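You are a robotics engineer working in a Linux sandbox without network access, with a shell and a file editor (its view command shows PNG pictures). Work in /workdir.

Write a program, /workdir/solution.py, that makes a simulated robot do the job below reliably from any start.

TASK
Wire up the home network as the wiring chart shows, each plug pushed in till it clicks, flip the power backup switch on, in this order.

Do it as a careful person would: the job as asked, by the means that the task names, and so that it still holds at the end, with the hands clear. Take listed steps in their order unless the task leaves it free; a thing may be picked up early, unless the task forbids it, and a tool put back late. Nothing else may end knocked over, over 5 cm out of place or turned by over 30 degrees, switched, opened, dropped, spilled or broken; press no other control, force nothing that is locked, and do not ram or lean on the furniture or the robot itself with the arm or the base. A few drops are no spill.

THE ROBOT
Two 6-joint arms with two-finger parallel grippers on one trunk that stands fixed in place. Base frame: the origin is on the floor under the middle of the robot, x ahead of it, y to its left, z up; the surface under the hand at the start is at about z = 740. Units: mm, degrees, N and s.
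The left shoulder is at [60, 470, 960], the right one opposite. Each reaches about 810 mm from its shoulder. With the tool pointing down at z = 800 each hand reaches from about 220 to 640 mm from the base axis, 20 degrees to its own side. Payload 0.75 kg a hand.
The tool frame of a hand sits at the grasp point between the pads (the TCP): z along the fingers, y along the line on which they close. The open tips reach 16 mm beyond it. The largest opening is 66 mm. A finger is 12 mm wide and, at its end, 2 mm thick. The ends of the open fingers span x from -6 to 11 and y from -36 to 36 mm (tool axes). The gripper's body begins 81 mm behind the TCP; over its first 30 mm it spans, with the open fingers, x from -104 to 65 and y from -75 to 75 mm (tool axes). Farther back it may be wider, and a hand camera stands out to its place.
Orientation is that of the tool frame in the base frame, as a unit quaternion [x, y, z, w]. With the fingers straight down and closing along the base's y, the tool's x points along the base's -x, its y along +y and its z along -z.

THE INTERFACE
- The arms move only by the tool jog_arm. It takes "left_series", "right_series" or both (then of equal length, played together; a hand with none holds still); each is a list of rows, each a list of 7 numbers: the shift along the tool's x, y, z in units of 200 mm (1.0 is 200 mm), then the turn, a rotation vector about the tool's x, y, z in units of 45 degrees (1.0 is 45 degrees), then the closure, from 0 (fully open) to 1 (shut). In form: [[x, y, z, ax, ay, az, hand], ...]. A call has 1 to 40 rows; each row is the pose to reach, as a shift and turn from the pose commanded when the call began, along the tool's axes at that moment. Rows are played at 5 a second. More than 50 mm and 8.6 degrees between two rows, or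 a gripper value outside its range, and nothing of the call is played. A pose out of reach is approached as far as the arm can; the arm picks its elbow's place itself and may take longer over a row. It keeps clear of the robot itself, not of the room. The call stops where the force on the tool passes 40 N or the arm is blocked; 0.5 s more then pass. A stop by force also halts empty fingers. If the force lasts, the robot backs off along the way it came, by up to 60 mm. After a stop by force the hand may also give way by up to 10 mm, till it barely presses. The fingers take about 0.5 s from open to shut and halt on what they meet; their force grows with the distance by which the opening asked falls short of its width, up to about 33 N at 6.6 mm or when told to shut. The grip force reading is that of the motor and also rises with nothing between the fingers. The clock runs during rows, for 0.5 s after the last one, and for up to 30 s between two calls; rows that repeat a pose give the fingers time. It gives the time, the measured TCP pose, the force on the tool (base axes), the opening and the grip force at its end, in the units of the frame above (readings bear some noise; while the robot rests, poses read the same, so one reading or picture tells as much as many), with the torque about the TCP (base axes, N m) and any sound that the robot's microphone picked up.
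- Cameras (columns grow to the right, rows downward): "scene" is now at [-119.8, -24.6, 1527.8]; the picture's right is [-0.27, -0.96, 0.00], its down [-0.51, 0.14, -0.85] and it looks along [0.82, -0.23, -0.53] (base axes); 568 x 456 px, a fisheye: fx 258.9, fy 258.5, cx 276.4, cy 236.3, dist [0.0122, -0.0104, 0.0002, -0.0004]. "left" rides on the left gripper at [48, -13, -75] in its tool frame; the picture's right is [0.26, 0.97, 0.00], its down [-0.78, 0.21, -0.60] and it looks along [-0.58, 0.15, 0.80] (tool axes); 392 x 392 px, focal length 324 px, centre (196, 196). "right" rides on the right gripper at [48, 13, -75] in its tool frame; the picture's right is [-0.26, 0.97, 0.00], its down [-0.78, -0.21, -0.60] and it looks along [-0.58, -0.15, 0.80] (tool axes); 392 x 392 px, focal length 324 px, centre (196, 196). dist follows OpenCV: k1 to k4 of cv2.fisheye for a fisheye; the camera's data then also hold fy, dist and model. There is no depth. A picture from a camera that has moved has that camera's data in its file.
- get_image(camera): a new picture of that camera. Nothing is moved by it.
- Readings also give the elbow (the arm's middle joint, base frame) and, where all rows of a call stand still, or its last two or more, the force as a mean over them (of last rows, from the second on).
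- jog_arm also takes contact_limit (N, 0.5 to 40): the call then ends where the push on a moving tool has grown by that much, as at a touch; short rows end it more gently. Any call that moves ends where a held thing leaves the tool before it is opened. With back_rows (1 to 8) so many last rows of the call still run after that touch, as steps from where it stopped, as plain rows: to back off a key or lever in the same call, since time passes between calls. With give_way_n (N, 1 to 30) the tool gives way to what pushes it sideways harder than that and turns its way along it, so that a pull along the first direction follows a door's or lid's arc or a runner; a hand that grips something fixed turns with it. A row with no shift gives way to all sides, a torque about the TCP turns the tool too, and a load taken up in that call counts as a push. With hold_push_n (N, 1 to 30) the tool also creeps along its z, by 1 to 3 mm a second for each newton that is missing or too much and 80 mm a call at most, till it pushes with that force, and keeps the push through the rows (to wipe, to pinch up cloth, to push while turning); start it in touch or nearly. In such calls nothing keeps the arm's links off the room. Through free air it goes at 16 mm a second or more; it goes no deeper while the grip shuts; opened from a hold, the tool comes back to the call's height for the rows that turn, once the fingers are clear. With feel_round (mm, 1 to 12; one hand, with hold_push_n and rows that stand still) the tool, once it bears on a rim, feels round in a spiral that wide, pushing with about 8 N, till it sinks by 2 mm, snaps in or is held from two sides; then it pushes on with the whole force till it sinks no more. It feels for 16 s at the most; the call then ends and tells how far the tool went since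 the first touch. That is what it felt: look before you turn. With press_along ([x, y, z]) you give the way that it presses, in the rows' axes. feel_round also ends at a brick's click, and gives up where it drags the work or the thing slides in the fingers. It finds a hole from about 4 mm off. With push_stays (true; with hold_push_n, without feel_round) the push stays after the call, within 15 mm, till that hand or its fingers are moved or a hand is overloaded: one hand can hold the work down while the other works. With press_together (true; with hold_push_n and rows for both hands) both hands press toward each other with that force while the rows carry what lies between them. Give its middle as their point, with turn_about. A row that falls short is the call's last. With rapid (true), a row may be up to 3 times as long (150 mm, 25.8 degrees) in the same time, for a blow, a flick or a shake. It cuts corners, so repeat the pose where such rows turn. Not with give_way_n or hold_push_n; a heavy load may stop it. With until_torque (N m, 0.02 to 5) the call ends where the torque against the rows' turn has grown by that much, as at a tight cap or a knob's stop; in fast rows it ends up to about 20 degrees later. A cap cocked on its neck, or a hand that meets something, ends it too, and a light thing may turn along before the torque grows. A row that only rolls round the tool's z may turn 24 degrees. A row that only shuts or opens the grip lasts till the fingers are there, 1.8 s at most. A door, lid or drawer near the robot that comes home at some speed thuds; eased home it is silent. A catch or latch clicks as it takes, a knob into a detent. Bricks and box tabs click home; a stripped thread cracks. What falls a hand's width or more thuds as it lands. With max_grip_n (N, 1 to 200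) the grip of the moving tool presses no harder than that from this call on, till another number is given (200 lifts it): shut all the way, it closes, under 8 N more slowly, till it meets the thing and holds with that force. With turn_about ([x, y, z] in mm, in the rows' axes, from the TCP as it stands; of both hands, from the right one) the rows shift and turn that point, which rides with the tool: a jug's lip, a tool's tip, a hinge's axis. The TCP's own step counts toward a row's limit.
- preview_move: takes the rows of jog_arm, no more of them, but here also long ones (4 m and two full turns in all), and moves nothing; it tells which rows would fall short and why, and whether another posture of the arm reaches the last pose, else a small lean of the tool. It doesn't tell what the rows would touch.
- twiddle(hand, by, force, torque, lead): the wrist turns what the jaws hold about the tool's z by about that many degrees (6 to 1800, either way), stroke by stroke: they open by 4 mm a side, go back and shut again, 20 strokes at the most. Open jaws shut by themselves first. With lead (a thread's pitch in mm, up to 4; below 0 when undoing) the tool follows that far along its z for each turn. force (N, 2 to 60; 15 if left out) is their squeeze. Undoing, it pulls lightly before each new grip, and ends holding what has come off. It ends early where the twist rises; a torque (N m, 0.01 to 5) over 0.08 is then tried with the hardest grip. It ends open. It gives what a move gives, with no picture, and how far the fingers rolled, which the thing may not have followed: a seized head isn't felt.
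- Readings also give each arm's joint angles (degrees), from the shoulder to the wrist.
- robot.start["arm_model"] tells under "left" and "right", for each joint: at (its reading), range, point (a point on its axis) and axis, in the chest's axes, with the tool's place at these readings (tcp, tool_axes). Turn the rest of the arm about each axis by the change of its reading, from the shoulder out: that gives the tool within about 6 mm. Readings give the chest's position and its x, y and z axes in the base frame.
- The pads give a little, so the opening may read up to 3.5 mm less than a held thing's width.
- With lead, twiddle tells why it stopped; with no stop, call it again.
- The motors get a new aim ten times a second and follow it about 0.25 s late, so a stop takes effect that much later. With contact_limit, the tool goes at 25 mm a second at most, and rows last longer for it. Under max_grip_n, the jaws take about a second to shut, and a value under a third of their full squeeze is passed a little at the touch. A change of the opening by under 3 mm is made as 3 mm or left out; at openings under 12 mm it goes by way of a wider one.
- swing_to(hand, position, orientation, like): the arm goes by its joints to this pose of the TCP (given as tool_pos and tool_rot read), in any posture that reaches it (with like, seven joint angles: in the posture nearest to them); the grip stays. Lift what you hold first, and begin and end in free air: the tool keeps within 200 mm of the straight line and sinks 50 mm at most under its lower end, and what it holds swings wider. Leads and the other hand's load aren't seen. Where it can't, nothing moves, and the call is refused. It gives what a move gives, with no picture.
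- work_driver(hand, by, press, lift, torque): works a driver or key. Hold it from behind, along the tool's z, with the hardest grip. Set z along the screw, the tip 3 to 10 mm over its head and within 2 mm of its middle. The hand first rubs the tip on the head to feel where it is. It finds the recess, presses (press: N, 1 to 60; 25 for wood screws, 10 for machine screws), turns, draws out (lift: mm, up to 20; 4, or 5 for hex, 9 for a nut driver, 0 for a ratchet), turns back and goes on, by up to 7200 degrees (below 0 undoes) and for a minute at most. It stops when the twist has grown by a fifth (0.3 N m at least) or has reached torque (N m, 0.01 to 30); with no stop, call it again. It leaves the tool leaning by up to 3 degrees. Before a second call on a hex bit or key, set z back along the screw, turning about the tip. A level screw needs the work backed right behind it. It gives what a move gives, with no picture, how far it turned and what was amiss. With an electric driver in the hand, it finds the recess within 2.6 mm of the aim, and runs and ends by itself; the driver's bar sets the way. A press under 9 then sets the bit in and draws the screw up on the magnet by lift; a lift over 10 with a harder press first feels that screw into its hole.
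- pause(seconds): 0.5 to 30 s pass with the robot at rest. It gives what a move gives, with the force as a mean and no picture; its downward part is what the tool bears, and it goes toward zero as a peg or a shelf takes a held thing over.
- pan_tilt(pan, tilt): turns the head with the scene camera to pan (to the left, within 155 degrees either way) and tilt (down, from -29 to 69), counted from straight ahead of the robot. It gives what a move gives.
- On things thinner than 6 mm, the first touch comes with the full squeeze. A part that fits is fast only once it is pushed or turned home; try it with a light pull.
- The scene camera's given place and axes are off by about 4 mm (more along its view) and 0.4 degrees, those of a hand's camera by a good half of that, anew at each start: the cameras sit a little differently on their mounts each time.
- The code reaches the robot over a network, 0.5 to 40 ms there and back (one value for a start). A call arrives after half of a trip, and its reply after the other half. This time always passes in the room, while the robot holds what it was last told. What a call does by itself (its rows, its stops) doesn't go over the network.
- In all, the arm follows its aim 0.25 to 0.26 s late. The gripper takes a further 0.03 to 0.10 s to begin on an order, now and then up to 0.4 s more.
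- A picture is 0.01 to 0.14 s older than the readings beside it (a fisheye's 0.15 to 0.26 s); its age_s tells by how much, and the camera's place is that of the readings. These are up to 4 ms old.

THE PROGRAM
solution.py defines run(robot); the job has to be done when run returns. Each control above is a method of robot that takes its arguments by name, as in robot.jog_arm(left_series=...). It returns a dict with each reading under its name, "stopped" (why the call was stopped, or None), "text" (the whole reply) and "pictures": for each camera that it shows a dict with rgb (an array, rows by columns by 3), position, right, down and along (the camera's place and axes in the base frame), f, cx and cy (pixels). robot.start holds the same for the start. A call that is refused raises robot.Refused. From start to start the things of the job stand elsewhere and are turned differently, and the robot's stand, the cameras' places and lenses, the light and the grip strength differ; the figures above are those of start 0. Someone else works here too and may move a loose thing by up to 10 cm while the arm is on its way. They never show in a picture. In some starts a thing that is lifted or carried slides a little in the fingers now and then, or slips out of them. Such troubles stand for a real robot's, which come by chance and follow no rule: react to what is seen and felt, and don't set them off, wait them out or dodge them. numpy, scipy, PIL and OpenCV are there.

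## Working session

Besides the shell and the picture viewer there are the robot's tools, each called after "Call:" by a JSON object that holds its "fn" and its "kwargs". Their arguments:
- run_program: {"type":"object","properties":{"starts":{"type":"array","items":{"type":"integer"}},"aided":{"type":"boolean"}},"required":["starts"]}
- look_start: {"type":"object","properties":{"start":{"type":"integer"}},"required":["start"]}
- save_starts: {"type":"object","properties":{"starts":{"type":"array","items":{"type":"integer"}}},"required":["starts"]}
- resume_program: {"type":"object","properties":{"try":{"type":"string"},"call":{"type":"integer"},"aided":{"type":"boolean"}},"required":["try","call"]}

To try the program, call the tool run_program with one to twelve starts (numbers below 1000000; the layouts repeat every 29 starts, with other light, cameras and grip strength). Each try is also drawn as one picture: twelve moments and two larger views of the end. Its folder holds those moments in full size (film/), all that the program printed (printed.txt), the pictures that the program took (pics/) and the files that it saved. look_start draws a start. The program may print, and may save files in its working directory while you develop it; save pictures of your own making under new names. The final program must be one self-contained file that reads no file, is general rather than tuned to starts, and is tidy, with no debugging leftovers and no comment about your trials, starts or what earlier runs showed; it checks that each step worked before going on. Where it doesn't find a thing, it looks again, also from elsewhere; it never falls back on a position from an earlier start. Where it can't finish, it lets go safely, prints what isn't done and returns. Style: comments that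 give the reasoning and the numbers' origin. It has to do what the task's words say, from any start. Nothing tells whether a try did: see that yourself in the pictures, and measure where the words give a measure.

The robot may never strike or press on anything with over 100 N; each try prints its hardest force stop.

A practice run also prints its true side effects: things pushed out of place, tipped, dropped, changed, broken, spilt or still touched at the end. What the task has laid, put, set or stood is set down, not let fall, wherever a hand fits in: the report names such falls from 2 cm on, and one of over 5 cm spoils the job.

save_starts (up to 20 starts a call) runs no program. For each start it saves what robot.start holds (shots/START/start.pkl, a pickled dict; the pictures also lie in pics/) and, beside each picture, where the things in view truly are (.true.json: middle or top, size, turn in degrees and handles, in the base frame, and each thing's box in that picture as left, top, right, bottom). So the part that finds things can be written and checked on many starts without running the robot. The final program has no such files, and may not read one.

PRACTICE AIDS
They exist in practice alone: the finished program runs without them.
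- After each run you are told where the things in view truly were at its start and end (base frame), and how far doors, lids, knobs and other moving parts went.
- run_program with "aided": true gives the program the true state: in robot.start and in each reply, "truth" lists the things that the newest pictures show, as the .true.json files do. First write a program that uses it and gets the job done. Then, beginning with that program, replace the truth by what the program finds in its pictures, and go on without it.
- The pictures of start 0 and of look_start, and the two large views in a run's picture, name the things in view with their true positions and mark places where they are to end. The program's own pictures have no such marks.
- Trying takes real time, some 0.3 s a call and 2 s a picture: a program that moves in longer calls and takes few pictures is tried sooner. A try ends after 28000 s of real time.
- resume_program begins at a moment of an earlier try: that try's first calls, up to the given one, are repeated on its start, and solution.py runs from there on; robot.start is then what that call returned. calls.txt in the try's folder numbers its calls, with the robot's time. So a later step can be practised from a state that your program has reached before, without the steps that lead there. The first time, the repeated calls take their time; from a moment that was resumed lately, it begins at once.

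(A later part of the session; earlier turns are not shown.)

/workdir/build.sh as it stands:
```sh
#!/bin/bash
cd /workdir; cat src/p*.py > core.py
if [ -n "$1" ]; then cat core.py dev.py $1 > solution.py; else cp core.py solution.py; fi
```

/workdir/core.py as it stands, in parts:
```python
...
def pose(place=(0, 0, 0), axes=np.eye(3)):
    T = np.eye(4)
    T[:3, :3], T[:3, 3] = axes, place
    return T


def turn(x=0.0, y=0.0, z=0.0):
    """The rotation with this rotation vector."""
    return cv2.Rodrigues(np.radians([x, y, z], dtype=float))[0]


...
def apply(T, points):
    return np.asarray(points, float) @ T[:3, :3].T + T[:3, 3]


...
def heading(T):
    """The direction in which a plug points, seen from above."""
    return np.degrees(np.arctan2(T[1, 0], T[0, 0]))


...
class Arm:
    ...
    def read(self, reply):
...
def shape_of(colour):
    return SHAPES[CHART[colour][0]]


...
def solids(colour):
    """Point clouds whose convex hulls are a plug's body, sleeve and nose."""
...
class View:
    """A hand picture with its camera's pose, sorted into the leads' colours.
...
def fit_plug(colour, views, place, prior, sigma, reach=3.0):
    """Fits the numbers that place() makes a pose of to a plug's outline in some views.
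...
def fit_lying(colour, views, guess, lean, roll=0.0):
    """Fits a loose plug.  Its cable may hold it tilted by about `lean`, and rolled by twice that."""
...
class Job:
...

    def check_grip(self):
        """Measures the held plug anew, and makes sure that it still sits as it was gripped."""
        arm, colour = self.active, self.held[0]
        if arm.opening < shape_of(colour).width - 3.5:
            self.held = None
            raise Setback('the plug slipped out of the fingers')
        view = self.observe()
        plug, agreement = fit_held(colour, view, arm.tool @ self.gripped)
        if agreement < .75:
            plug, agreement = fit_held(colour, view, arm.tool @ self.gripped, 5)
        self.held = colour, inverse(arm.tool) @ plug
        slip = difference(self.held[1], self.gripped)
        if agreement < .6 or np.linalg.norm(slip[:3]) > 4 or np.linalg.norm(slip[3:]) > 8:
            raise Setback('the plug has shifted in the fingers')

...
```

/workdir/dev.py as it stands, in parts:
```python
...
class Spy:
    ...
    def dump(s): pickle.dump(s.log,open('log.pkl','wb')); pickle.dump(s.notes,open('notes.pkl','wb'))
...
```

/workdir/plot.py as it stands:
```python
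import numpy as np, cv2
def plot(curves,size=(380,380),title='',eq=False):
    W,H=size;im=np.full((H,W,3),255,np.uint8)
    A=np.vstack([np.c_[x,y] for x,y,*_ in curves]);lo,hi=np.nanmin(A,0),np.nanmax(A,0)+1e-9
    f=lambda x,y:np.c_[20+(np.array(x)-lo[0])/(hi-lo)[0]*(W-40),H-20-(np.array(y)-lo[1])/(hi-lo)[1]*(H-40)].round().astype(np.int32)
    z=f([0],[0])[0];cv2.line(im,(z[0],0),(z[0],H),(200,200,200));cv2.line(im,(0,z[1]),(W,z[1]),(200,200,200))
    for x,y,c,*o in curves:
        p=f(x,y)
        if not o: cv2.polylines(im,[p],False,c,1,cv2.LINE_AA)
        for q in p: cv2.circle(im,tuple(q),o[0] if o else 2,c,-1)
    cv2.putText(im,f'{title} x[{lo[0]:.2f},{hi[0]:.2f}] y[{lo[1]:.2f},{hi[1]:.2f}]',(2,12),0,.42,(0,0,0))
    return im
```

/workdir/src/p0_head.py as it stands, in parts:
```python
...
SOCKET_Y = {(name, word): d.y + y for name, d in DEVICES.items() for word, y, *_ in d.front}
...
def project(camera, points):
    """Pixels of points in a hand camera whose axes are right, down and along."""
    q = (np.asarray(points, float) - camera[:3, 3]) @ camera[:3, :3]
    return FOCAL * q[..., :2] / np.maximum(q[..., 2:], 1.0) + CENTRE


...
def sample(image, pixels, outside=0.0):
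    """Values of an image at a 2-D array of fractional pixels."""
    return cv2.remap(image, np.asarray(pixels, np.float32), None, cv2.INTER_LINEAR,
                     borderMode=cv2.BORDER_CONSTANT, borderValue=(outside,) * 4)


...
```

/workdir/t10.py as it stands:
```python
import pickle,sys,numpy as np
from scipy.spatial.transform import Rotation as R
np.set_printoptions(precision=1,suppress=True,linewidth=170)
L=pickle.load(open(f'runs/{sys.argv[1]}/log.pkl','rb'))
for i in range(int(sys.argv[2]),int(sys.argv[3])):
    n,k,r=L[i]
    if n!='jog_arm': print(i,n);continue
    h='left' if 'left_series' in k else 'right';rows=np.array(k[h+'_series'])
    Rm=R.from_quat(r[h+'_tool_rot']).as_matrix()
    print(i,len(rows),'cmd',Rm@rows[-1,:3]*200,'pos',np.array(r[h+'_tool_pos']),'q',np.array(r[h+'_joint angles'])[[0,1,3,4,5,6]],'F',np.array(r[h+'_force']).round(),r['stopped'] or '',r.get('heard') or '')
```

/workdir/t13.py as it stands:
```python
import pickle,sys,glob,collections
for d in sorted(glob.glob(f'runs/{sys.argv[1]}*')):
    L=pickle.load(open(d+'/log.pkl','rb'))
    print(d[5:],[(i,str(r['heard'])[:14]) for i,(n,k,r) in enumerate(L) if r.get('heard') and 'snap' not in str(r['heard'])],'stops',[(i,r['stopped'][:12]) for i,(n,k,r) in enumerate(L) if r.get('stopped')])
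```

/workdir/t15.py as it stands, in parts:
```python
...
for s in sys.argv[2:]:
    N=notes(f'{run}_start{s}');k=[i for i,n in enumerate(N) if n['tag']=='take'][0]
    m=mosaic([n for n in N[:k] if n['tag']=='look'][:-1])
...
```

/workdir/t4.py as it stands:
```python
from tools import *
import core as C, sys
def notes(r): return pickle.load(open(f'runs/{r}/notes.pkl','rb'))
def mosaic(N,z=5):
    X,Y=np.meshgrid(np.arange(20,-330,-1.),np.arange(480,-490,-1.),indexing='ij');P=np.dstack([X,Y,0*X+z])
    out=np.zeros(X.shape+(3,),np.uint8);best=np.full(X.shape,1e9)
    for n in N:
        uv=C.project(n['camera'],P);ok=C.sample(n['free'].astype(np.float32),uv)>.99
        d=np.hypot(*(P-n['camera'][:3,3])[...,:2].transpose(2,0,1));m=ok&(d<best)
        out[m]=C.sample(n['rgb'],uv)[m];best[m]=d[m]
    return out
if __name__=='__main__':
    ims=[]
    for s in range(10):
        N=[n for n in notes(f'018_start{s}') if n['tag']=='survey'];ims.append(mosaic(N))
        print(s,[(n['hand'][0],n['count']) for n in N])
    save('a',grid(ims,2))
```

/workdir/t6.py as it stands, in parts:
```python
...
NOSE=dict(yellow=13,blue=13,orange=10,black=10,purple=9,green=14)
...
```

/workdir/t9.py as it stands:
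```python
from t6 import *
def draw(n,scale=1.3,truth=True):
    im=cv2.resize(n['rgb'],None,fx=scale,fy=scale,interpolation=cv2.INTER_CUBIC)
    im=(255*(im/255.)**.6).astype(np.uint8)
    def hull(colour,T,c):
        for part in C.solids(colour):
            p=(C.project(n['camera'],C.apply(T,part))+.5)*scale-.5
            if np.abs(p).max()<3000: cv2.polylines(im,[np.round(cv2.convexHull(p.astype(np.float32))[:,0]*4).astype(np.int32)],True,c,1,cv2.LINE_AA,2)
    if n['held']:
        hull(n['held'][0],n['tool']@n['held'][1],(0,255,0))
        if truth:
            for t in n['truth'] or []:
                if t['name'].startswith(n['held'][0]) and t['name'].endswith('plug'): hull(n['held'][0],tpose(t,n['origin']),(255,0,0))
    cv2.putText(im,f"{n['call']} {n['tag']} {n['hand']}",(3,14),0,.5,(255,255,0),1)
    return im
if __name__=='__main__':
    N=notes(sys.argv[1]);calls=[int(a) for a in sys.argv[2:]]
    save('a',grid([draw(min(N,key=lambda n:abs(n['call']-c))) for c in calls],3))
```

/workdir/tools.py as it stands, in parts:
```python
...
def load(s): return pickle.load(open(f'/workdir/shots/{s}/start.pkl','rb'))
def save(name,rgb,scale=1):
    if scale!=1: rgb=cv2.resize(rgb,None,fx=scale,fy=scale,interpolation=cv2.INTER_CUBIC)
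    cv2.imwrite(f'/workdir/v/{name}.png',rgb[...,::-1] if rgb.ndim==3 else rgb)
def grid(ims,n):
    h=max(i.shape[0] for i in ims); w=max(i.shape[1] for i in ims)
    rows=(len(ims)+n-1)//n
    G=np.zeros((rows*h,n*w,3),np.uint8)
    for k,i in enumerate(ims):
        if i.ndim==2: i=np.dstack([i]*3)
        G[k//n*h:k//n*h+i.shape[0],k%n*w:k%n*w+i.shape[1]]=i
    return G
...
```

```bash
cd /workdir; cat > t17.py <<'E'
import glob,re,sys,numpy as np,collections
S=collections.defaultdict(list)
for d in sorted(glob.glob(f'runs/{sys.argv[1]}*')):
    T=open(d+'/trace.txt').read().splitlines()
    for i,l in enumerate(T):
        if 'lies' in l and 'err None' not in l and i+1<len(T):
            col=T[i-1].split()[2];end=T[i-1].split()[-1]
            a=[float(x) for x in re.findall(r'-?\d+\.?\d*',l.split('lies')[1].split(']')[0])]
            e=[float(x) for x in re.findall(r'-?\d+\.?\d*',l.split('err')[1].split(']')[0])]
            h=None
            if 'held' in T[i+1] and 'None' not in T[i+1]:
                h=[float(x) for x in re.findall(r'-?\d+\.?\d*',T[i+1].split('err')[1].split(']')[0])];dd=[float(x) for x in re.findall(r'-?\d+\.?\d*',T[i+1].split(' d ')[1].split(']')[0])]
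                S[col].append((int(end),int(a[1]),int(a[1]-e[3]),round(dd[3]),int(h[3])))
for c,v in S.items(): print(c,'(end,est,true,dheld,errheld)',' '.join(str(x).replace(' ','') for x in sorted(v)))
E
python t17.py 020; python - <<'E'
import pickle
L=pickle.load(open('/workdir/runs/020_start7/log.pkl','rb'))
import collections
c=collections.Counter()
for n,k,r in L:
    for t in r.get('truth',[]) or []:
        if t['name'].endswith('plug'): c[t['tilt']]+=1
print(sorted(c.items()))
E
```

```text
yellow (end,est,true,dheld,errheld) (1,-2,0,2,0) (1,-1,0,1,0) (1,-1,0,1,1) (1,-1,0,2,2) (1,0,0,0,0) (1,1,0,-1,2) (1,1,0,0,1) (1,1,0,0,1) (2,-2,0,1,2) (2,-2,0,3,1) (2,-1,0,1,1) (2,-1,0,1,1) (2,0,0,0,2) (2,1,0,0,1) (2,1,0,0,1) (2,2,0,-1,3) (2,3,0,0,3)
green (end,est,true,dheld,errheld) (1,-1,0,0,-1) (1,-1,0,0,0) (1,0,0,0,0) (1,1,0,-1,1) (1,1,0,0,1) (1,1,1,0,1) (1,2,0,-1,1) (1,4,0,-1,2) (2,1,0,-1,1) (2,1,0,1,1) (2,1,1,0,0) (2,2,0,-1,1) (2,2,0,-1,1) (2,3,0,-1,4) (2,4,0,-1,6) (2,5,0,-1,8) (2,6,0,-2,4) (2,6,0,-1,7) (2,6,1,-1,5) (2,7,0,-1,7) (2,8,0,-1,9) (2,8,0,0,7)
purple (end,est,true,dheld,errheld) (1,-4,0,3,-1) (1,-2,0,0,-1) (1,-1,0,0,-1) (1,-1,0,0,-1) (1,0,0,-1,0) (1,0,0,-1,0) (1,0,0,0,0) (1,2,0,-2,0) (2,-1,0,1,-1) (2,0,0,0,-1) (2,0,0,0,0) (2,1,0,-1,-1) (2,2,0,-2,-1) (2,2,0,-1,1) (2,3,0,-2,1) (2,3,0,-2,2)
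blue (end,est,true,dheld,errheld) (1,-5,-6,0,0) (1,-1,0,-2,3) (1,-1,0,-1,0) (1,0,0,-1,-1) (1,0,0,1,1) (1,0,0,1,2) (1,1,0,-3,0) (1,1,0,-2,0) (1,1,0,0,1) (1,1,0,0,1) (1,1,0,1,2) (1,2,0,1,4) (1,3,0,-1,3) (1,6,7,0,-1) (2,-2,0,0,0) (2,-1,0,-1,-1) (2,-1,0,0,-1) (2,0,0,0,-1) (2,2,0,-1,1) (2,6,8,-1,1)
black (end,est,true,dheld,errheld) (1,0,0,-1,2) (1,0,0,0,0) (1,0,0,0,1) (1,1,0,0,1) (1,1,0,0,1) (1,2,0,-1,3) (1,2,0,0,2) (1,2,3,-2,1) (2,-3,0,-1,4) (2,0,0,0,0) (2,1,0,-1,3) (2,1,0,0,1) (2,1,2,0,0) (2,2,2,0,0) (2,9,15,1,-3) (2,10,10,-1,3) (2,12,6,-1,7) (2,13,13,-1,4)
orange (end,est,true,dheld,errheld) (1,-2,0,1,0) (1,-1,0,-1,-1) (1,-1,0,0,1) (1,-1,0,3,3) (1,0,0,0,0) (1,0,0,0,0) (1,1,0,-1,1) (1,1,0,-1,1) (1,1,0,0,0) (1,1,0,0,1) (2,1,0,-1,1) (2,1,0,0,1) (2,1,1,-1,-2) (2,2,0,-2,1) (2,2,0,-2,1) (2,2,0,-2,1) (2,2,0,-1,2) (2,4,5,0,0) (2,7,0,-2,6) (2,7,0,0,6)
[(56, 1), (58, 1), (74, 6), (75, 13), (76, 2), (77, 8), (80, 52), (86, 3), (88, 51), (89, 146), (90, 6370), (91, 1753), (92, 154), (93, 1763), (94, 307), (95, 231), (96, 162), (97, 94), (98, 92), (99, 43), (101, 2)]
```

```bash
cd /workdir; cat t12.py; grep -B1 -A1 'lies' runs/020_start7/trace.txt | grep -A1 'TAKE green\|TAKE orange' | cut -c1-150
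```

```text
from t6 import *
from scipy.spatial.transform import Rotation as R
np.set_printoptions(precision=1,suppress=True,linewidth=170)
def V(n,h=False): return C.View(n['rgb'],n['camera'],n['free'],h)
D=[]
for run in ('019_start0','019_start1'):
    N=notes(run);tr={int(l[1:l.index(']')]):l.split() for l in open(f'runs/{run}/trace.txt') if 'TAKE' in l}
    for i,n in enumerate(N):
        if n['tag']=='take' and n['call']<1770 and N[i+1]['tag']=='measure_held':
            k=max(c for c in tr if c<n['call']);col=tr[k][2]
            for p in N[i-1::-1][:8]:
                pl=[s for s in V(p).loose_plugs(col) if np.linalg.norm((s.pose-n['tool'])[:2,3])<30]
                if pl: break
            else: continue
            H=[m for m in N[i+1:i+4] if m['tag']=='measure_held']
            D.append((k,col,pl[0].pose,[V(p),V(n)],n,[(m,V(m,True)) for m in H]))
def err(P,n,col):
    t=min([t for t in n['truth'] if t['name'].startswith(col) and t['name'].endswith('plug')],key=lambda t:np.linalg.norm(t['centre']-n['origin']-P[:3,3]))
    c=C.apply(P,((NOSE[col]-10)/2,0,0));e=R.from_matrix(P[:3,:3]).as_euler('ZYX',degrees=True);d=C.turn(z=-e[0])@(c-(t['centre']-n['origin']));dt=e[1]-(90-t['tilt'])
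    return np.r_[d,dt,d[2]-np.radians(dt)*19]
def test(show=False):
    E=[]
    for k,col,g,vs,n,H in D:
        P,a=max([C.fit_lying(col,vs,g,8,r) for r in (-15,15)],key=lambda f:f[1])
        T=H[0][0]['tool'];q=C.inverse(T)@P;x=q[:3,0]*[1,0,1];x/=np.linalg.norm(x)
        A=C.pose(q[:3,3]*[1,0,1],np.c_[x,[0,1,0],np.cross(x,[0,1,0])])
        m,v=H[-1];F,a2=C.fit_held(col,v,m['tool']@A)
        E.append(np.r_[col=='black',err(P,n,col),err(m['tool']@A,m,col),err(F,m,col)])
        if show: print(k,col,E[-1][1:6],E[-1][6:11],E[-1][11:],round(a2,2),len(H))
    E=np.array(E)
    for b in (0,1): e=E[E[:,0]==b,1:];print('black' if b else 'col  ',e.mean(0),'\n   sd',e.std(0))
if __name__=='__main__':
    test(True)
[278] TAKE green [-114. -148.] yaw -38 cost 0.2 pri 0.9 right p22 -392.5 room [14 14] cov 0 end 1
[282]   lies [-38   1   0] err [ 0.7 -0.9  0.1  1. ] (('desk speaker', 'IN'), 26)
--
[330] TAKE green [ -80. -134.] yaw 55 cost 0.2 pri 2.5 right p22 -219 room [14 14] cov 0 end 2
[334]   lies [ 54   6 -11] err [0.2 0.7 1.3 5. ] (('mini computer', 'AUDIO'), 27)
--
[489] TAKE orange [-135.   40.] yaw 16 cost 0.2 pri 0.5 left p22 256 room [14 14] cov 0 end 1
[495]   lies [16  0  3] err [ 0.   1.  -0.2  0. ] (('modem', '9V'), 28)
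--
[546] TAKE orange [-138.   59.] yaw -66 cost 1.4 pri 1.4 left p22 185 room [ 3 14] cov 2 end 2
[550]   lies [-65   7   0] err [-0.2 -0.4  1.6  7. ] (('power backup', '9V'), 27)
--
[760] TAKE green [-208. -138.] yaw 94 cost 0.2 pri 1.6 right p22 -219 room [14 14] cov 0 end 2
[764]   lies [93  4 -6] err [0.2 0.8 2.1 4. ] (('mini computer', 'AUDIO'), 26)
--
[875] TAKE green [-177. -141.] yaw 86 cost 0.2 pri 3.1 right p22 -219 room [14 14] cov 0 end 2
[879]   lies [85  5 -5] err [0.6 0.8 1.8 5. ] (('mini computer', 'AUDIO'), 26)
--
[1016] TAKE green [-128. -151.] yaw 70 cost 0.2 pri 4.5 right p22 -219 room [14 14] cov 0 end 2
[1020]   lies [69  8 -9] err [0.2 1.2 2.1 8. ] (('mini computer', 'AUDIO'), 27)
--
[1149] TAKE green [-127. -151.] yaw 71 cost 0.2 pri 6.0 right p22 -219 room [14 14] cov 0 end 2
[1153]   lies [70  7 -5] err [-0.   1.4  2.2  7. ] (('mini computer', 'AUDIO'), 26)
--
[1264] TAKE green [-129. -152.] yaw 72 cost 0.2 pri 7.5 right p22 -219 room [14 14] cov 0 end 2
[1268]   lies [71  8 -6] err [-0.7  1.2  2.3  8. ] (('mini computer', 'AUDIO'), 26)
--
[1399] TAKE green [-127. -150.] yaw 73 cost 0.2 pri 9.0 right p22 -219 room [14 14] cov 0 end 2
[1403]   lies [ 72   6 -10] err [-0.2  1.   1.7  6. ] (('mini computer', 'AUDIO'), 27)
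--
[1519] TAKE green [-119. -152.] yaw 70 cost 0.2 pri 10.5 right p22 -219 room [14 14] cov 0 end 2
[1523]   lies [ 69   7 -10] err None (('mini computer', 'AUDIO'), 27)
```

```bash
cd /workdir; ./build.sh j1.py; cat > t18.py <<'E'
from t6 import *
from scipy.spatial.transform import Rotation as R
import re
np.set_printoptions(precision=1,suppress=True,linewidth=170)
def V(n,h=False): return C.View(n['rgb'],n['camera'],n['free'],h)
def build():
    D=[]
    for d in sorted(glob.glob('runs/020*')):
        run=d[5:];N=notes(run);tr={int(l[1:l.index(']')]):l for l in open(f'runs/{run}/trace.txt') if 'TAKE' in l}
        for i,n in enumerate(N[:-1]):
            if n['tag']=='take' and N[i+1]['tag']=='check_grip' and not (run[-1]=='7' and n['call']>1100):
                k=max(c for c in tr if c<n['call']);col=tr[k].split()[2]
                a=[float(x) for x in re.findall(r'-?\d+\.?\d*',tr[k].split(col)[1])[:3]]
                g=C.pose((a[0],a[1],0),C.turn(z=a[2]))
                for m in (N[i-1],n,N[i+1]): m['truth']=[t for t in m['truth'] if t['name'].startswith(col) and t['name'].endswith('plug')]
                if all(m['truth'] for m in (n,N[i+1])): D.append((run[-1]+':'+str(k),col,g,N[i-1],n,N[i+1]))
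    pickle.dump(D,open('takes.pkl','wb'))
def err(P,n,col):
    t=min(n['truth'],key=lambda t:np.linalg.norm(t['centre']-n['origin']-P[:3,3]))
    c=C.apply(P,((NOSE[col]-10)/2,0,0));e=R.from_matrix(P[:3,:3]).as_euler('ZYX',degrees=True);d=C.turn(z=-e[0])@(c-(t['centre']-n['origin']));dt=e[1]-(90-t['tilt'])
    return np.r_[d,dt,90-t['tilt']]
if __name__=='__main__': build()
E
python t18.py; ls -la takes.pkl
cat > t19.py <<'E'
from t18 import *
from core import *
D=pickle.load(open('takes.pkl','rb'))
def lying(colour,views,guess,st,sl,roll,sym):
    def resting(x, y, lift, roll, tilt, yaw):
        axes = turn(z=yaw) @ turn(y=tilt) @ turn(x=roll)
        lowest = (np.vstack(solids(colour)) @ axes[2]).min()
        if sym==2: lowest=-shape_of(colour).height/2
        return pose((x, y, (lift if sym else max(lift, lift / 10)) - lowest), axes)
    return fit_plug(colour, views, resting, (*guess[:2, 3], 0, roll, 0, heading(guess)),(5, 5, sl, 16, st, 10))
cfg=[(8,1,0),(8,3,1),(8,3,2),(2,3,2),(.1,3,2)]
E=[]
for k,col,g,a,b,h in D:
    vs=[V(a),V(b)];row=[]
    for st,sl,sym in cfg:
        P,ag=lying(col,vs,g,st,sl,0,sym);row.append(np.r_[err(P,b,col),ag])
    E.append(row)
E=np.array(E);pickle.dump(E,open('E.pkl','wb'))
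flat=np.abs(E[:,0,4])<=1
for i,c in enumerate(cfg): print(c,'flat mean',E[flat,i,:4].mean(0),'sd',E[flat,i,:4].std(0),'max',np.abs(E[flat,i,3]).max().round(1),'tilted',E[~flat,i,3])
print('true',E[~flat,0,4],[D[i][1][:2] for i in np.flatnonzero(~flat)])
E
time python t19.py
```

```text
-rw-r--r-- 1 agent agent 199503052 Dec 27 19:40 takes.pkl
(8, 1, 0) flat mean [ 0.1 -0.1  0.9  0.9] sd [0.7 0.7 0.6 1.8] max 7.5 tilted [  0.2  -2.8  -1.5  -0.1  -0.4  -1.8   5.8 -13.2   4.3   2.   -1.2]
(8, 3, 1) flat mean [ 0.1 -0.1  0.8  0.9] sd [0.8 0.7 1.  1.9] max 7.6 tilted [  1.2  -2.   -1.5  -0.1  -0.3  -2.1   3.9 -12.7   3.8   3.1  -0.7]
(8, 3, 2) flat mean [ 0.1 -0.1  0.7  0.7] sd [0.8 0.7 1.  1.9] max 7.2 tilted [  1.3  -2.   -1.5  -0.2  -0.4  -2.2   4.8 -11.7   3.2   2.3  -0.7]
(2, 3, 2) flat mean [ 0.2 -0.1  0.6  0.3] sd [0.8 0.7 1.  0.6] max 1.9 tilted [  2.9  -2.9  -3.9  -1.2  -3.4  -4.2  -3.8 -14.5  -8.8 -12.1  -1.5]
(0.1, 3, 2) flat mean [ 0.2 -0.1  0.6 -0. ] sd [0.8 0.7 1.  0.2] max 1.0 tilted [  6.  -3.  -5.  -2.  -7.  -8.  -6. -15. -10. -13.  -2.]
true [-6.  3.  5.  2.  7.  8.  6. 15. 10. 13.  2.] ['bl', 'bl', 'or', 'bl', 'bl', 'bl', 'bl', 'bl', 'bl', 'bl', 'bl']
real	0m33.681s
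user	0m33.399s
sys	0m0.439s
```

```bash
cd /workdir; cat > t20.py <<'E'
from t18 import *
D=pickle.load(open('takes.pkl','rb'));E=pickle.load(open('E.pkl','rb'))
idx=[i for i in np.argsort(-np.abs(E[:,0,3]))[:8]]
def crop(n,col,P,T,S=5):
    c=C.project(n['camera'],P[:3,3]).round().astype(int);r=58
    im=np.pad(n['rgb'],((r,r),(r,r),(0,0)))[c[1]:c[1]+2*r,c[0]:c[0]+2*r];S=3.2
    im=cv2.resize(im,None,fx=S,fy=S,interpolation=cv2.INTER_CUBIC);im=(255*(im/255.)**.7).astype(np.uint8)
    for Q,cc in ((P,(255,255,255)),):
        for part in C.solids(col):
            p=(C.project(n['camera'],C.apply(Q,part))-c+r+.5)*S-.5
            cv2.polylines(im,[np.round(cv2.convexHull(p.astype(np.float32))[:,0]*4).astype(np.int32)],True,cc,1,cv2.LINE_AA,2)
    return im
ims=[]
for i in idx[:6]:
    k,col,g,a,b,h=D[i];P,ag=C.fit_lying(col,[V(a),V(b)],g,8,0)
    for n in (a,b):
        im=crop(n,col,P,None);cv2.putText(im,f'{k} e{E[i,0,3]:.0f} true{E[i,0,4]:.0f} {ag:.2f}',(3,14),0,.5,(255,255,0),1);ims.append(im)
save('a',grid(ims,4))
E
python t20.py
```

```text
(no output)
```

View /workdir/v/a.png

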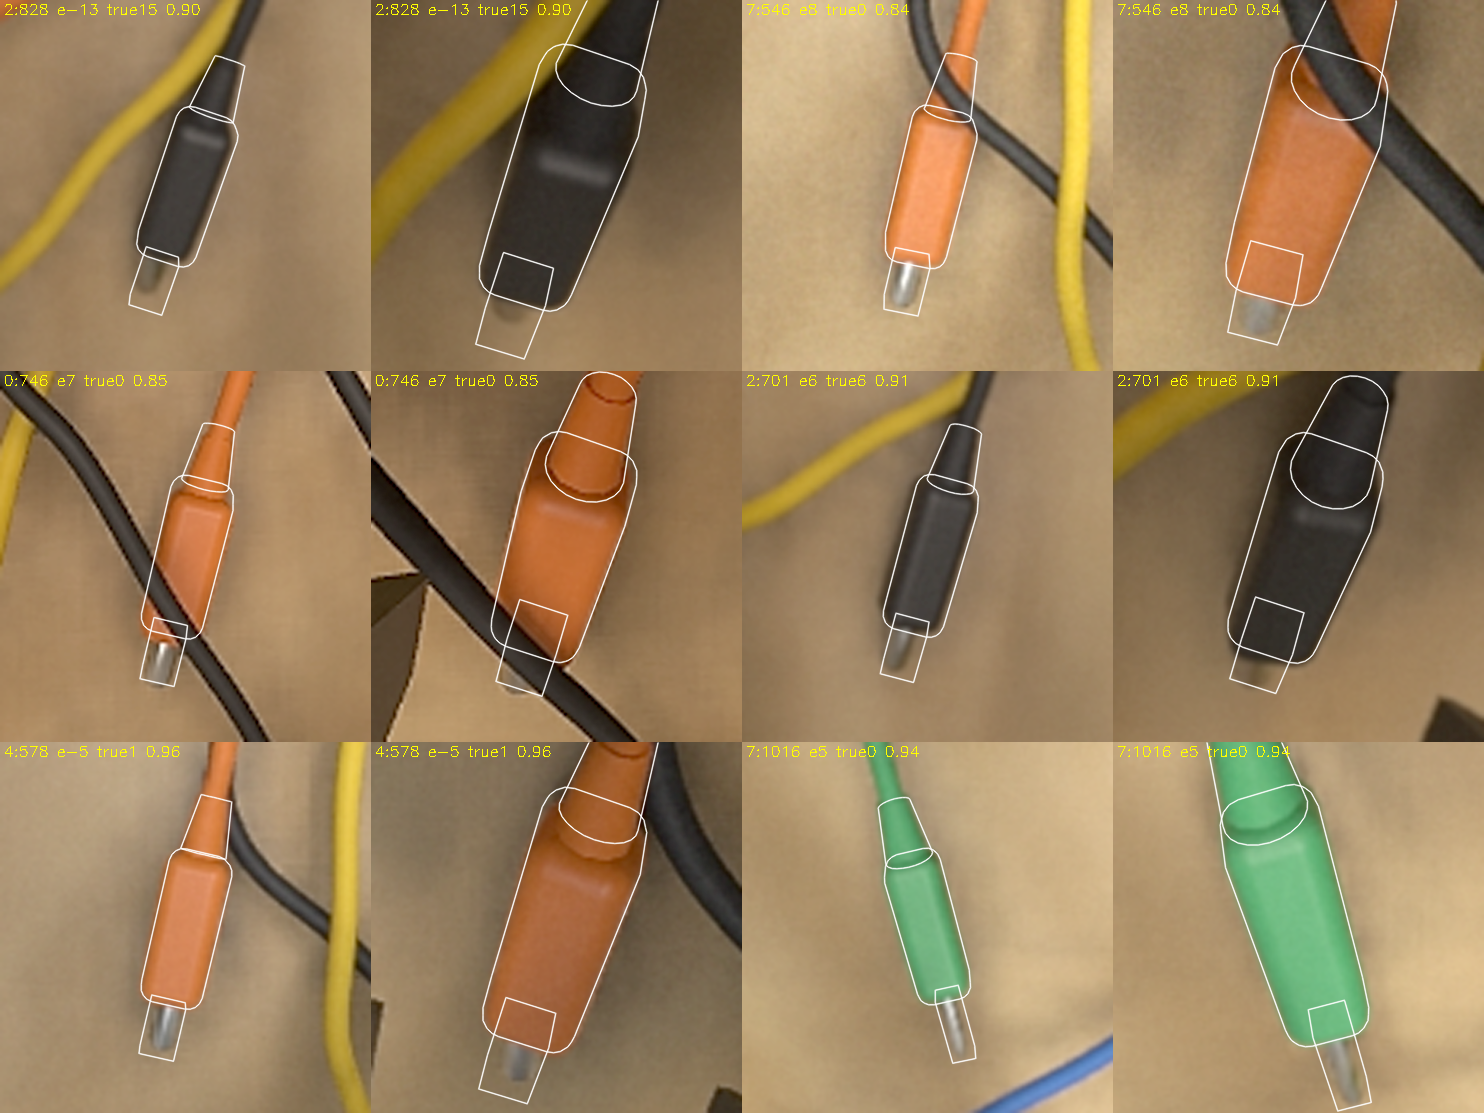

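```bash
cd /workdir; rm takes.pkl; python - <<'E'
import pickle
L=pickle.load(open('runs/020_start3/log.pkl','rb'));print(len(L))
for n,k,r in L[-9:]:
    print(n,len(k.get('right_series',[])),r.get('right_tool_pos'),r.get('right_joint angles'),r.get('stopped'),r['text'][:160].replace('\n',' ') if 'short' in r['text'] else '')
print(L[0][2]['arm_model']['right']['range'])
E
cat runs/020_start3/printed.txt | tail -12
cat > t21.py <<'E'
from t4 import *
ims=[]
run=sys.argv[1]
for s in sys.argv[2:]:
    N=notes(f'{run}_start{s}')
    X,Y=np.meshgrid(np.arange(20,-350,-1.),np.arange(480,-490,-1.),indexing='ij');P=np.dstack([X,Y,0*X+np.interp(X,[-140,-38],[3,40])])
    m=np.zeros(X.shape+(3,),np.uint8)
    for n in N:
        if n['tag']!='look': continue
        uv=C.project(n['camera'],P);ok=C.sample(n['free'].astype(np.float32),uv)>.99
        ok&=np.hypot(*(P-n['camera'][:3,3])[...,:2].transpose(2,0,1))<n['camera'][2,3]*.9
        m[ok]=C.sample(n['rgb'],uv)[ok]
    m=(255*(m/255.)**.7).astype(np.uint8)
    for y in C.SOCKET_Y.values(): cv2.circle(m,(int(480-y),10),4,(255,255,255),-1)
    for x in (-100,-200,-300): cv2.line(m,(0,20-x),(970,20-x),(255,255,255),1)
    cv2.putText(m,f's{s}',(3,340),0,.7,(255,255,0),2)
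    ims.append(cv2.resize(m,None,fx=.8,fy=.8,interpolation=cv2.INTER_AREA))
save('a',grid(ims,2))
E
python t21.py 020 0 2 5 6
```

```text
974
jog_arm 0 [324.8, -425.7, 994.8] [8.0, -18.1, 0.0, 121.5, 2.1, 72.8, 8.1] stopped in row 4 (left hand): the force on the tool passed its limit at 40 N (the readings are from after the stop); the commanded pose is now the measured one 
jog_arm 24 [375.9, -53.4, 862.2] [52.9, 38.6, 0.0, 69.9, -0.3, 70.2, 8.6] None time: 1310.2 left_tool_pos: [499.5, 78.6, 793.8] left_tool_rot: [0.0, 0.976, 0.045, 0.213] left_force: [-6.6, 6.7, 0.8] left_torque: [-0.1, 0.0, -0.07] left_gri
jog_arm 6 [376.4, -52.8, 862.5] [53.0, 38.7, 0.0, 69.7, -0.3, 70.2, 8.6] None time: 1311.1 left_tool_pos: [499.5, 78.5, 793.9] left_tool_rot: [0.0, 0.976, 0.045, 0.213] left_force: [-6.3, 7.2, 0.0] left_torque: [-0.1, -0.01, 0.0] left_gri
get_image 0 None None None 
jog_arm 3 [376.4, -52.6, 862.6] [53.0, 38.7, 0.0, 69.7, -0.3, 70.2, 8.5] None 
jog_arm 12 [381.8, -41.1, 854.4] [53.4, 38.7, 0.0, 71.5, -0.9, 63.9, 8.2] None time: 1314.3 left_tool_pos: [499.5, 78.2, 794.1] left_tool_rot: [0.0, 0.976, 0.045, 0.213] left_force: [-5.8, 5.7, -0.8] left_torque: [-0.13, -0.02, 0.0] left_g
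jog_arm 11 [392.2, -18.5, 860.6] [54.1, 36.2, 0.0, 76.4, -1.8, 50.5, 7.6] None time: 1315.7 left_tool_pos: [499.5, 78.1, 794.1] left_tool_rot: [0.0, 0.976, 0.045, 0.213] left_force: [-5.7, 5.5, 0.4] left_torque: [-0.1, -0.01, 0.01] left_gr
get_image 0 None None None 
jog_arm 8 [392.5, -18.3, 859.3] [54.2, 36.2, 0.0, 76.8, -1.9, 49.8, 7.6] None time: 1316.8 left_tool_pos: [499.5, 78.1, 794.1] left_tool_rot: [0.0, 0.976, 0.045, 0.213] left_force: [-5.6, 4.8, -0.4] left_torque: [-0.08, 0.02, 0.02] left_g
[[-175.0, 175.0], [-104.0, 70.0], [0.0, 0.0], [2.0, 178.0], [-175.0, 175.0], [-105.0, 126.0], [-175.0, 175.0]]
  File "solution.py", line 668, in jog
    self.read(self.robot.jog_arm(**{self.hand + '_series': rows}, **options))
              ~~~~~~~~~~~~~~~~~~^^^^^^^^^^^^^^^^^^^^^^^^^^^^^^^^^^^^^^^^^^^^
  File "solution.py", line 1501, in g
    r=f(**k); s.log.append((n,k,r)); return r
           ~~~~~~~~~~~~^^
Refused: row 1 steps farther than a row can; nothing moved
```

View /workdir/v/a.png

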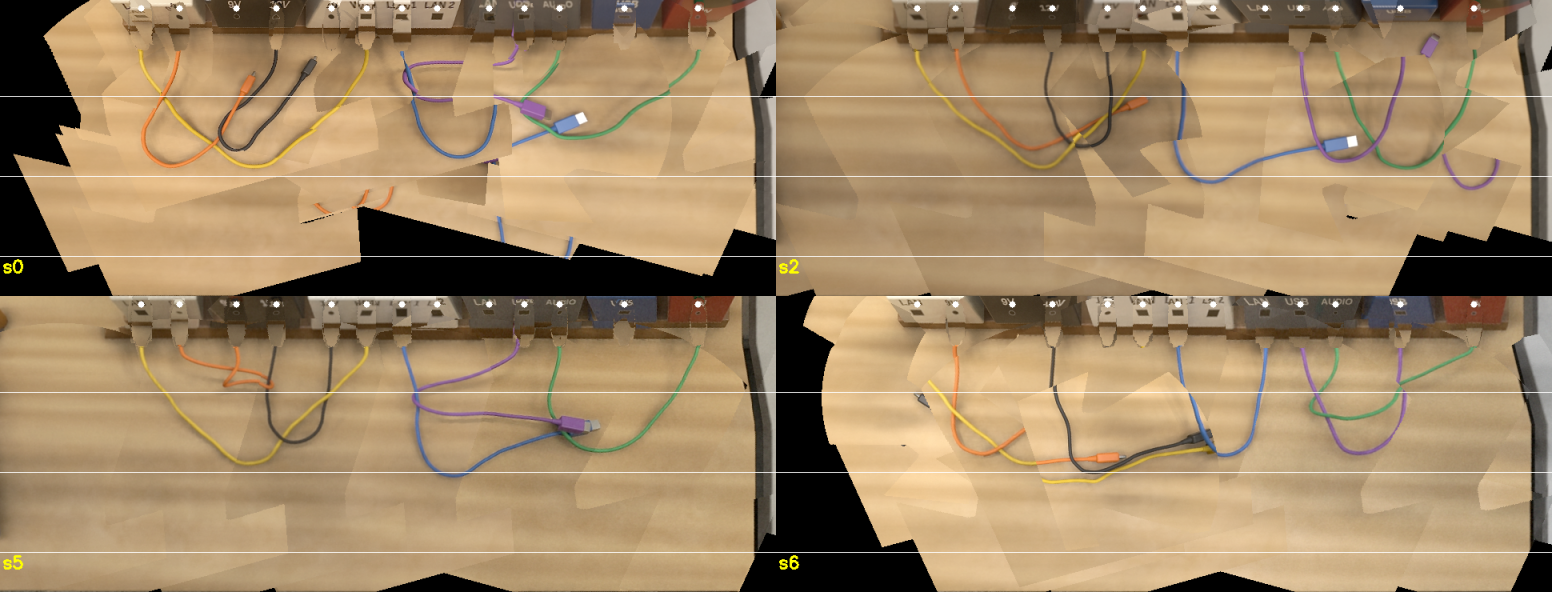

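```bash
cd /workdir; python t10.py 020_start3 955 966 | cut -c1-200; python - <<'E'
import pickle
L=pickle.load(open('runs/020_start3/log.pkl','rb'))
for i in range(960,966): print(i,L[i][2].get('left_grip_width'),L[i][2].get('left_grip_force'),L[i][2].get('left_elbow'),L[i][2].get('right_elbow'),L[i][2].get('right_tool_pos'))
print(L[965][2]['text'][-900:])
E
python t13.py 020
```

```text
955 3 cmd [3.2 1.6 1.7] pos [525.2  54.3 793.1] q [ 48.8  54.3  59.6 -30.3  49.2  67. ] F [-22.  12.   1.]  
956 3 cmd [2.7 1.1 1.2] pos [526.1  54.2 793.1] q [ 48.8  54.5  59.1 -30.2  49.5  66.8] F [-25.  14.   0.]  
957 3 cmd [1.9 0.5 0.5] pos [526.3  54.2 793.1] q [ 48.8  54.5  59.1 -30.3  49.5  66.8] F [-19.   5.   2.]  
958 3 cmd [3.4 1.7 1.8] pos [528.1  54.4 793.3] q [ 48.6  54.7  58.8 -30.3  49.4  66.2] F [-23.   9.  -0.]  
959 3 cmd [-0.2 -0.9 -1. ] pos [529.7  54.3 793.2] q [ 48.5  54.9  58.5 -30.3  49.4  66.2] F [-22.   9.  -1.]  snap
960 3 cmd [-5.6 -3.3 -4. ] pos [529.9  54.2 793.1] q [ 48.5  54.9  58.4 -30.3  49.4  66.2] F [-17.   5.   2.]  
961 3 cmd [-16.1 -14.1  -1.2] pos [529.8  54.1 793.4] q [ 48.5  55.   58.2 -30.2  49.7  66.2] F [-8. 10. -2.]  
962 3 cmd [0. 0. 0.] pos [528.2  51.1 794.3] q [ 48.8  55.   58.  -30.   49.7  66.2] F [-7.  7.  1.]  
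963 6 cmd [-8.  -2.7 54.6] pos [517.2  53.2 820.1] q [ 49.6  51.7  58.8 -28.8  53.9  65.2] F [ 7. -9. -7.]  
964 4 cmd [ 1.8 -2.4 33.1] pos [512.6  58.1 823.6] q [ 49.6  51.2  58.7 -27.8  56.5  62.9] F [ 10. -10. -13.]  
965 22 cmd [-175.2  351.3  191.7] pos [499.2  79.8 792.6] q [ 48.8  51.1  64.3 -26.8  54.9  62.4] F [-7.  8. -0.] stopped in row 4 (left hand): the force on the tool passed its limit at 40 N (the read
960 13.3 33.1 [245.0, 260.1, 1084.0] [23.9, -475.0, 1263.9] [324.7, -425.7, 994.8]
961 13.3 32.8 [245.1, 260.1, 1083.0] [23.9, -475.0, 1263.9] [324.7, -425.7, 994.8]
962 25.3 0.4 [244.0, 259.1, 1083.1] [23.9, -475.0, 1263.9] [324.7, -425.7, 994.8]
963 25.5 0.6 [236.9, 263.0, 1099.0] [23.9, -475.0, 1263.9] [324.7, -425.7, 994.8]
964 25.3 0.3 [235.9, 264.0, 1101.9] [23.9, -475.0, 1263.9] [324.7, -425.7, 994.8]
965 25.5 0.4 [238.0, 265.9, 1102.0] [23.9, -475.0, 1263.9] [324.8, -425.7, 994.8]
0.976, 0.045, 0.212]
left_force: [-7.0, 7.5, -0.1]
left_torque: [-0.16, 0.0, -0.05]
left_grip_width: 25.5
left_grip_force: 0.4
left_joint angles: [48.8, 51.1, 0.0, 64.3, -26.8, 54.9, 62.4]
left_elbow: [238.0, 265.9, 1102.0]
right_tool_pos: [324.8, -425.7, 994.8]
right_tool_rot: [0.006, 0.999, 0.022, 0.03]
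right_force: [-0.6, -0.7, 0.2]
right_torque: [-0.02, 0.03, 0.04]
right_grip_width: 66.0
right_grip_force: 0.0
right_joint angles: [8.0, -18.1, 0.0, 121.5, 2.1, 72.8, 8.1]
right_elbow: [23.9, -475.0, 1263.9]
left joints allow a turn about the tool's z of: [230.0, -110.0]
chest position: [0.1, 0.0, 959.9]
chest axes: [[1.0, 0.0, 0.0], [0.0, 1.0, 0.0], [0.0, 0.0, 1.0]]
head pan, tilt: [0.0, 48.0]
stops so far: 1, the hardest at 40 N
stopped in row 4 (left hand): the force on the tool passed its limit at 40 N (the readings are from after the stop); the commanded pose is now the measured one
020_start0 [(408, 'pop'), (647, 'pop')] stops []
020_start1 [(374, 'pop'), (780, 'pop'), (789, 'pop'), (808, 'pop')] stops [(776, 'stopped in r'), (778, 'stopped in r'), (780, 'stopped in r')]
020_start2 [] stops []
020_start3 [] stops [(965, 'stopped in r')]
020_start4 [(356, 'pop'), (706, 'pop')] stops [(321, 'stopped in r')]
020_start5 [(603, 'pop')] stops []
020_start6 [(691, 'pop, pop')] stops []
020_start7 [(1505, 'pop')] stops [(374, 'stopped in r'), (939, 'stopped in r'), (999, 'stopped in r'), (1058, 'stopped in r'), (1132, 'stopped in r'), (1218, 'stopped in r')]
```

```bash
cd /workdir; python t9.py 020_start3 882 886 898 931 969 972
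```

```text
(no output)
```

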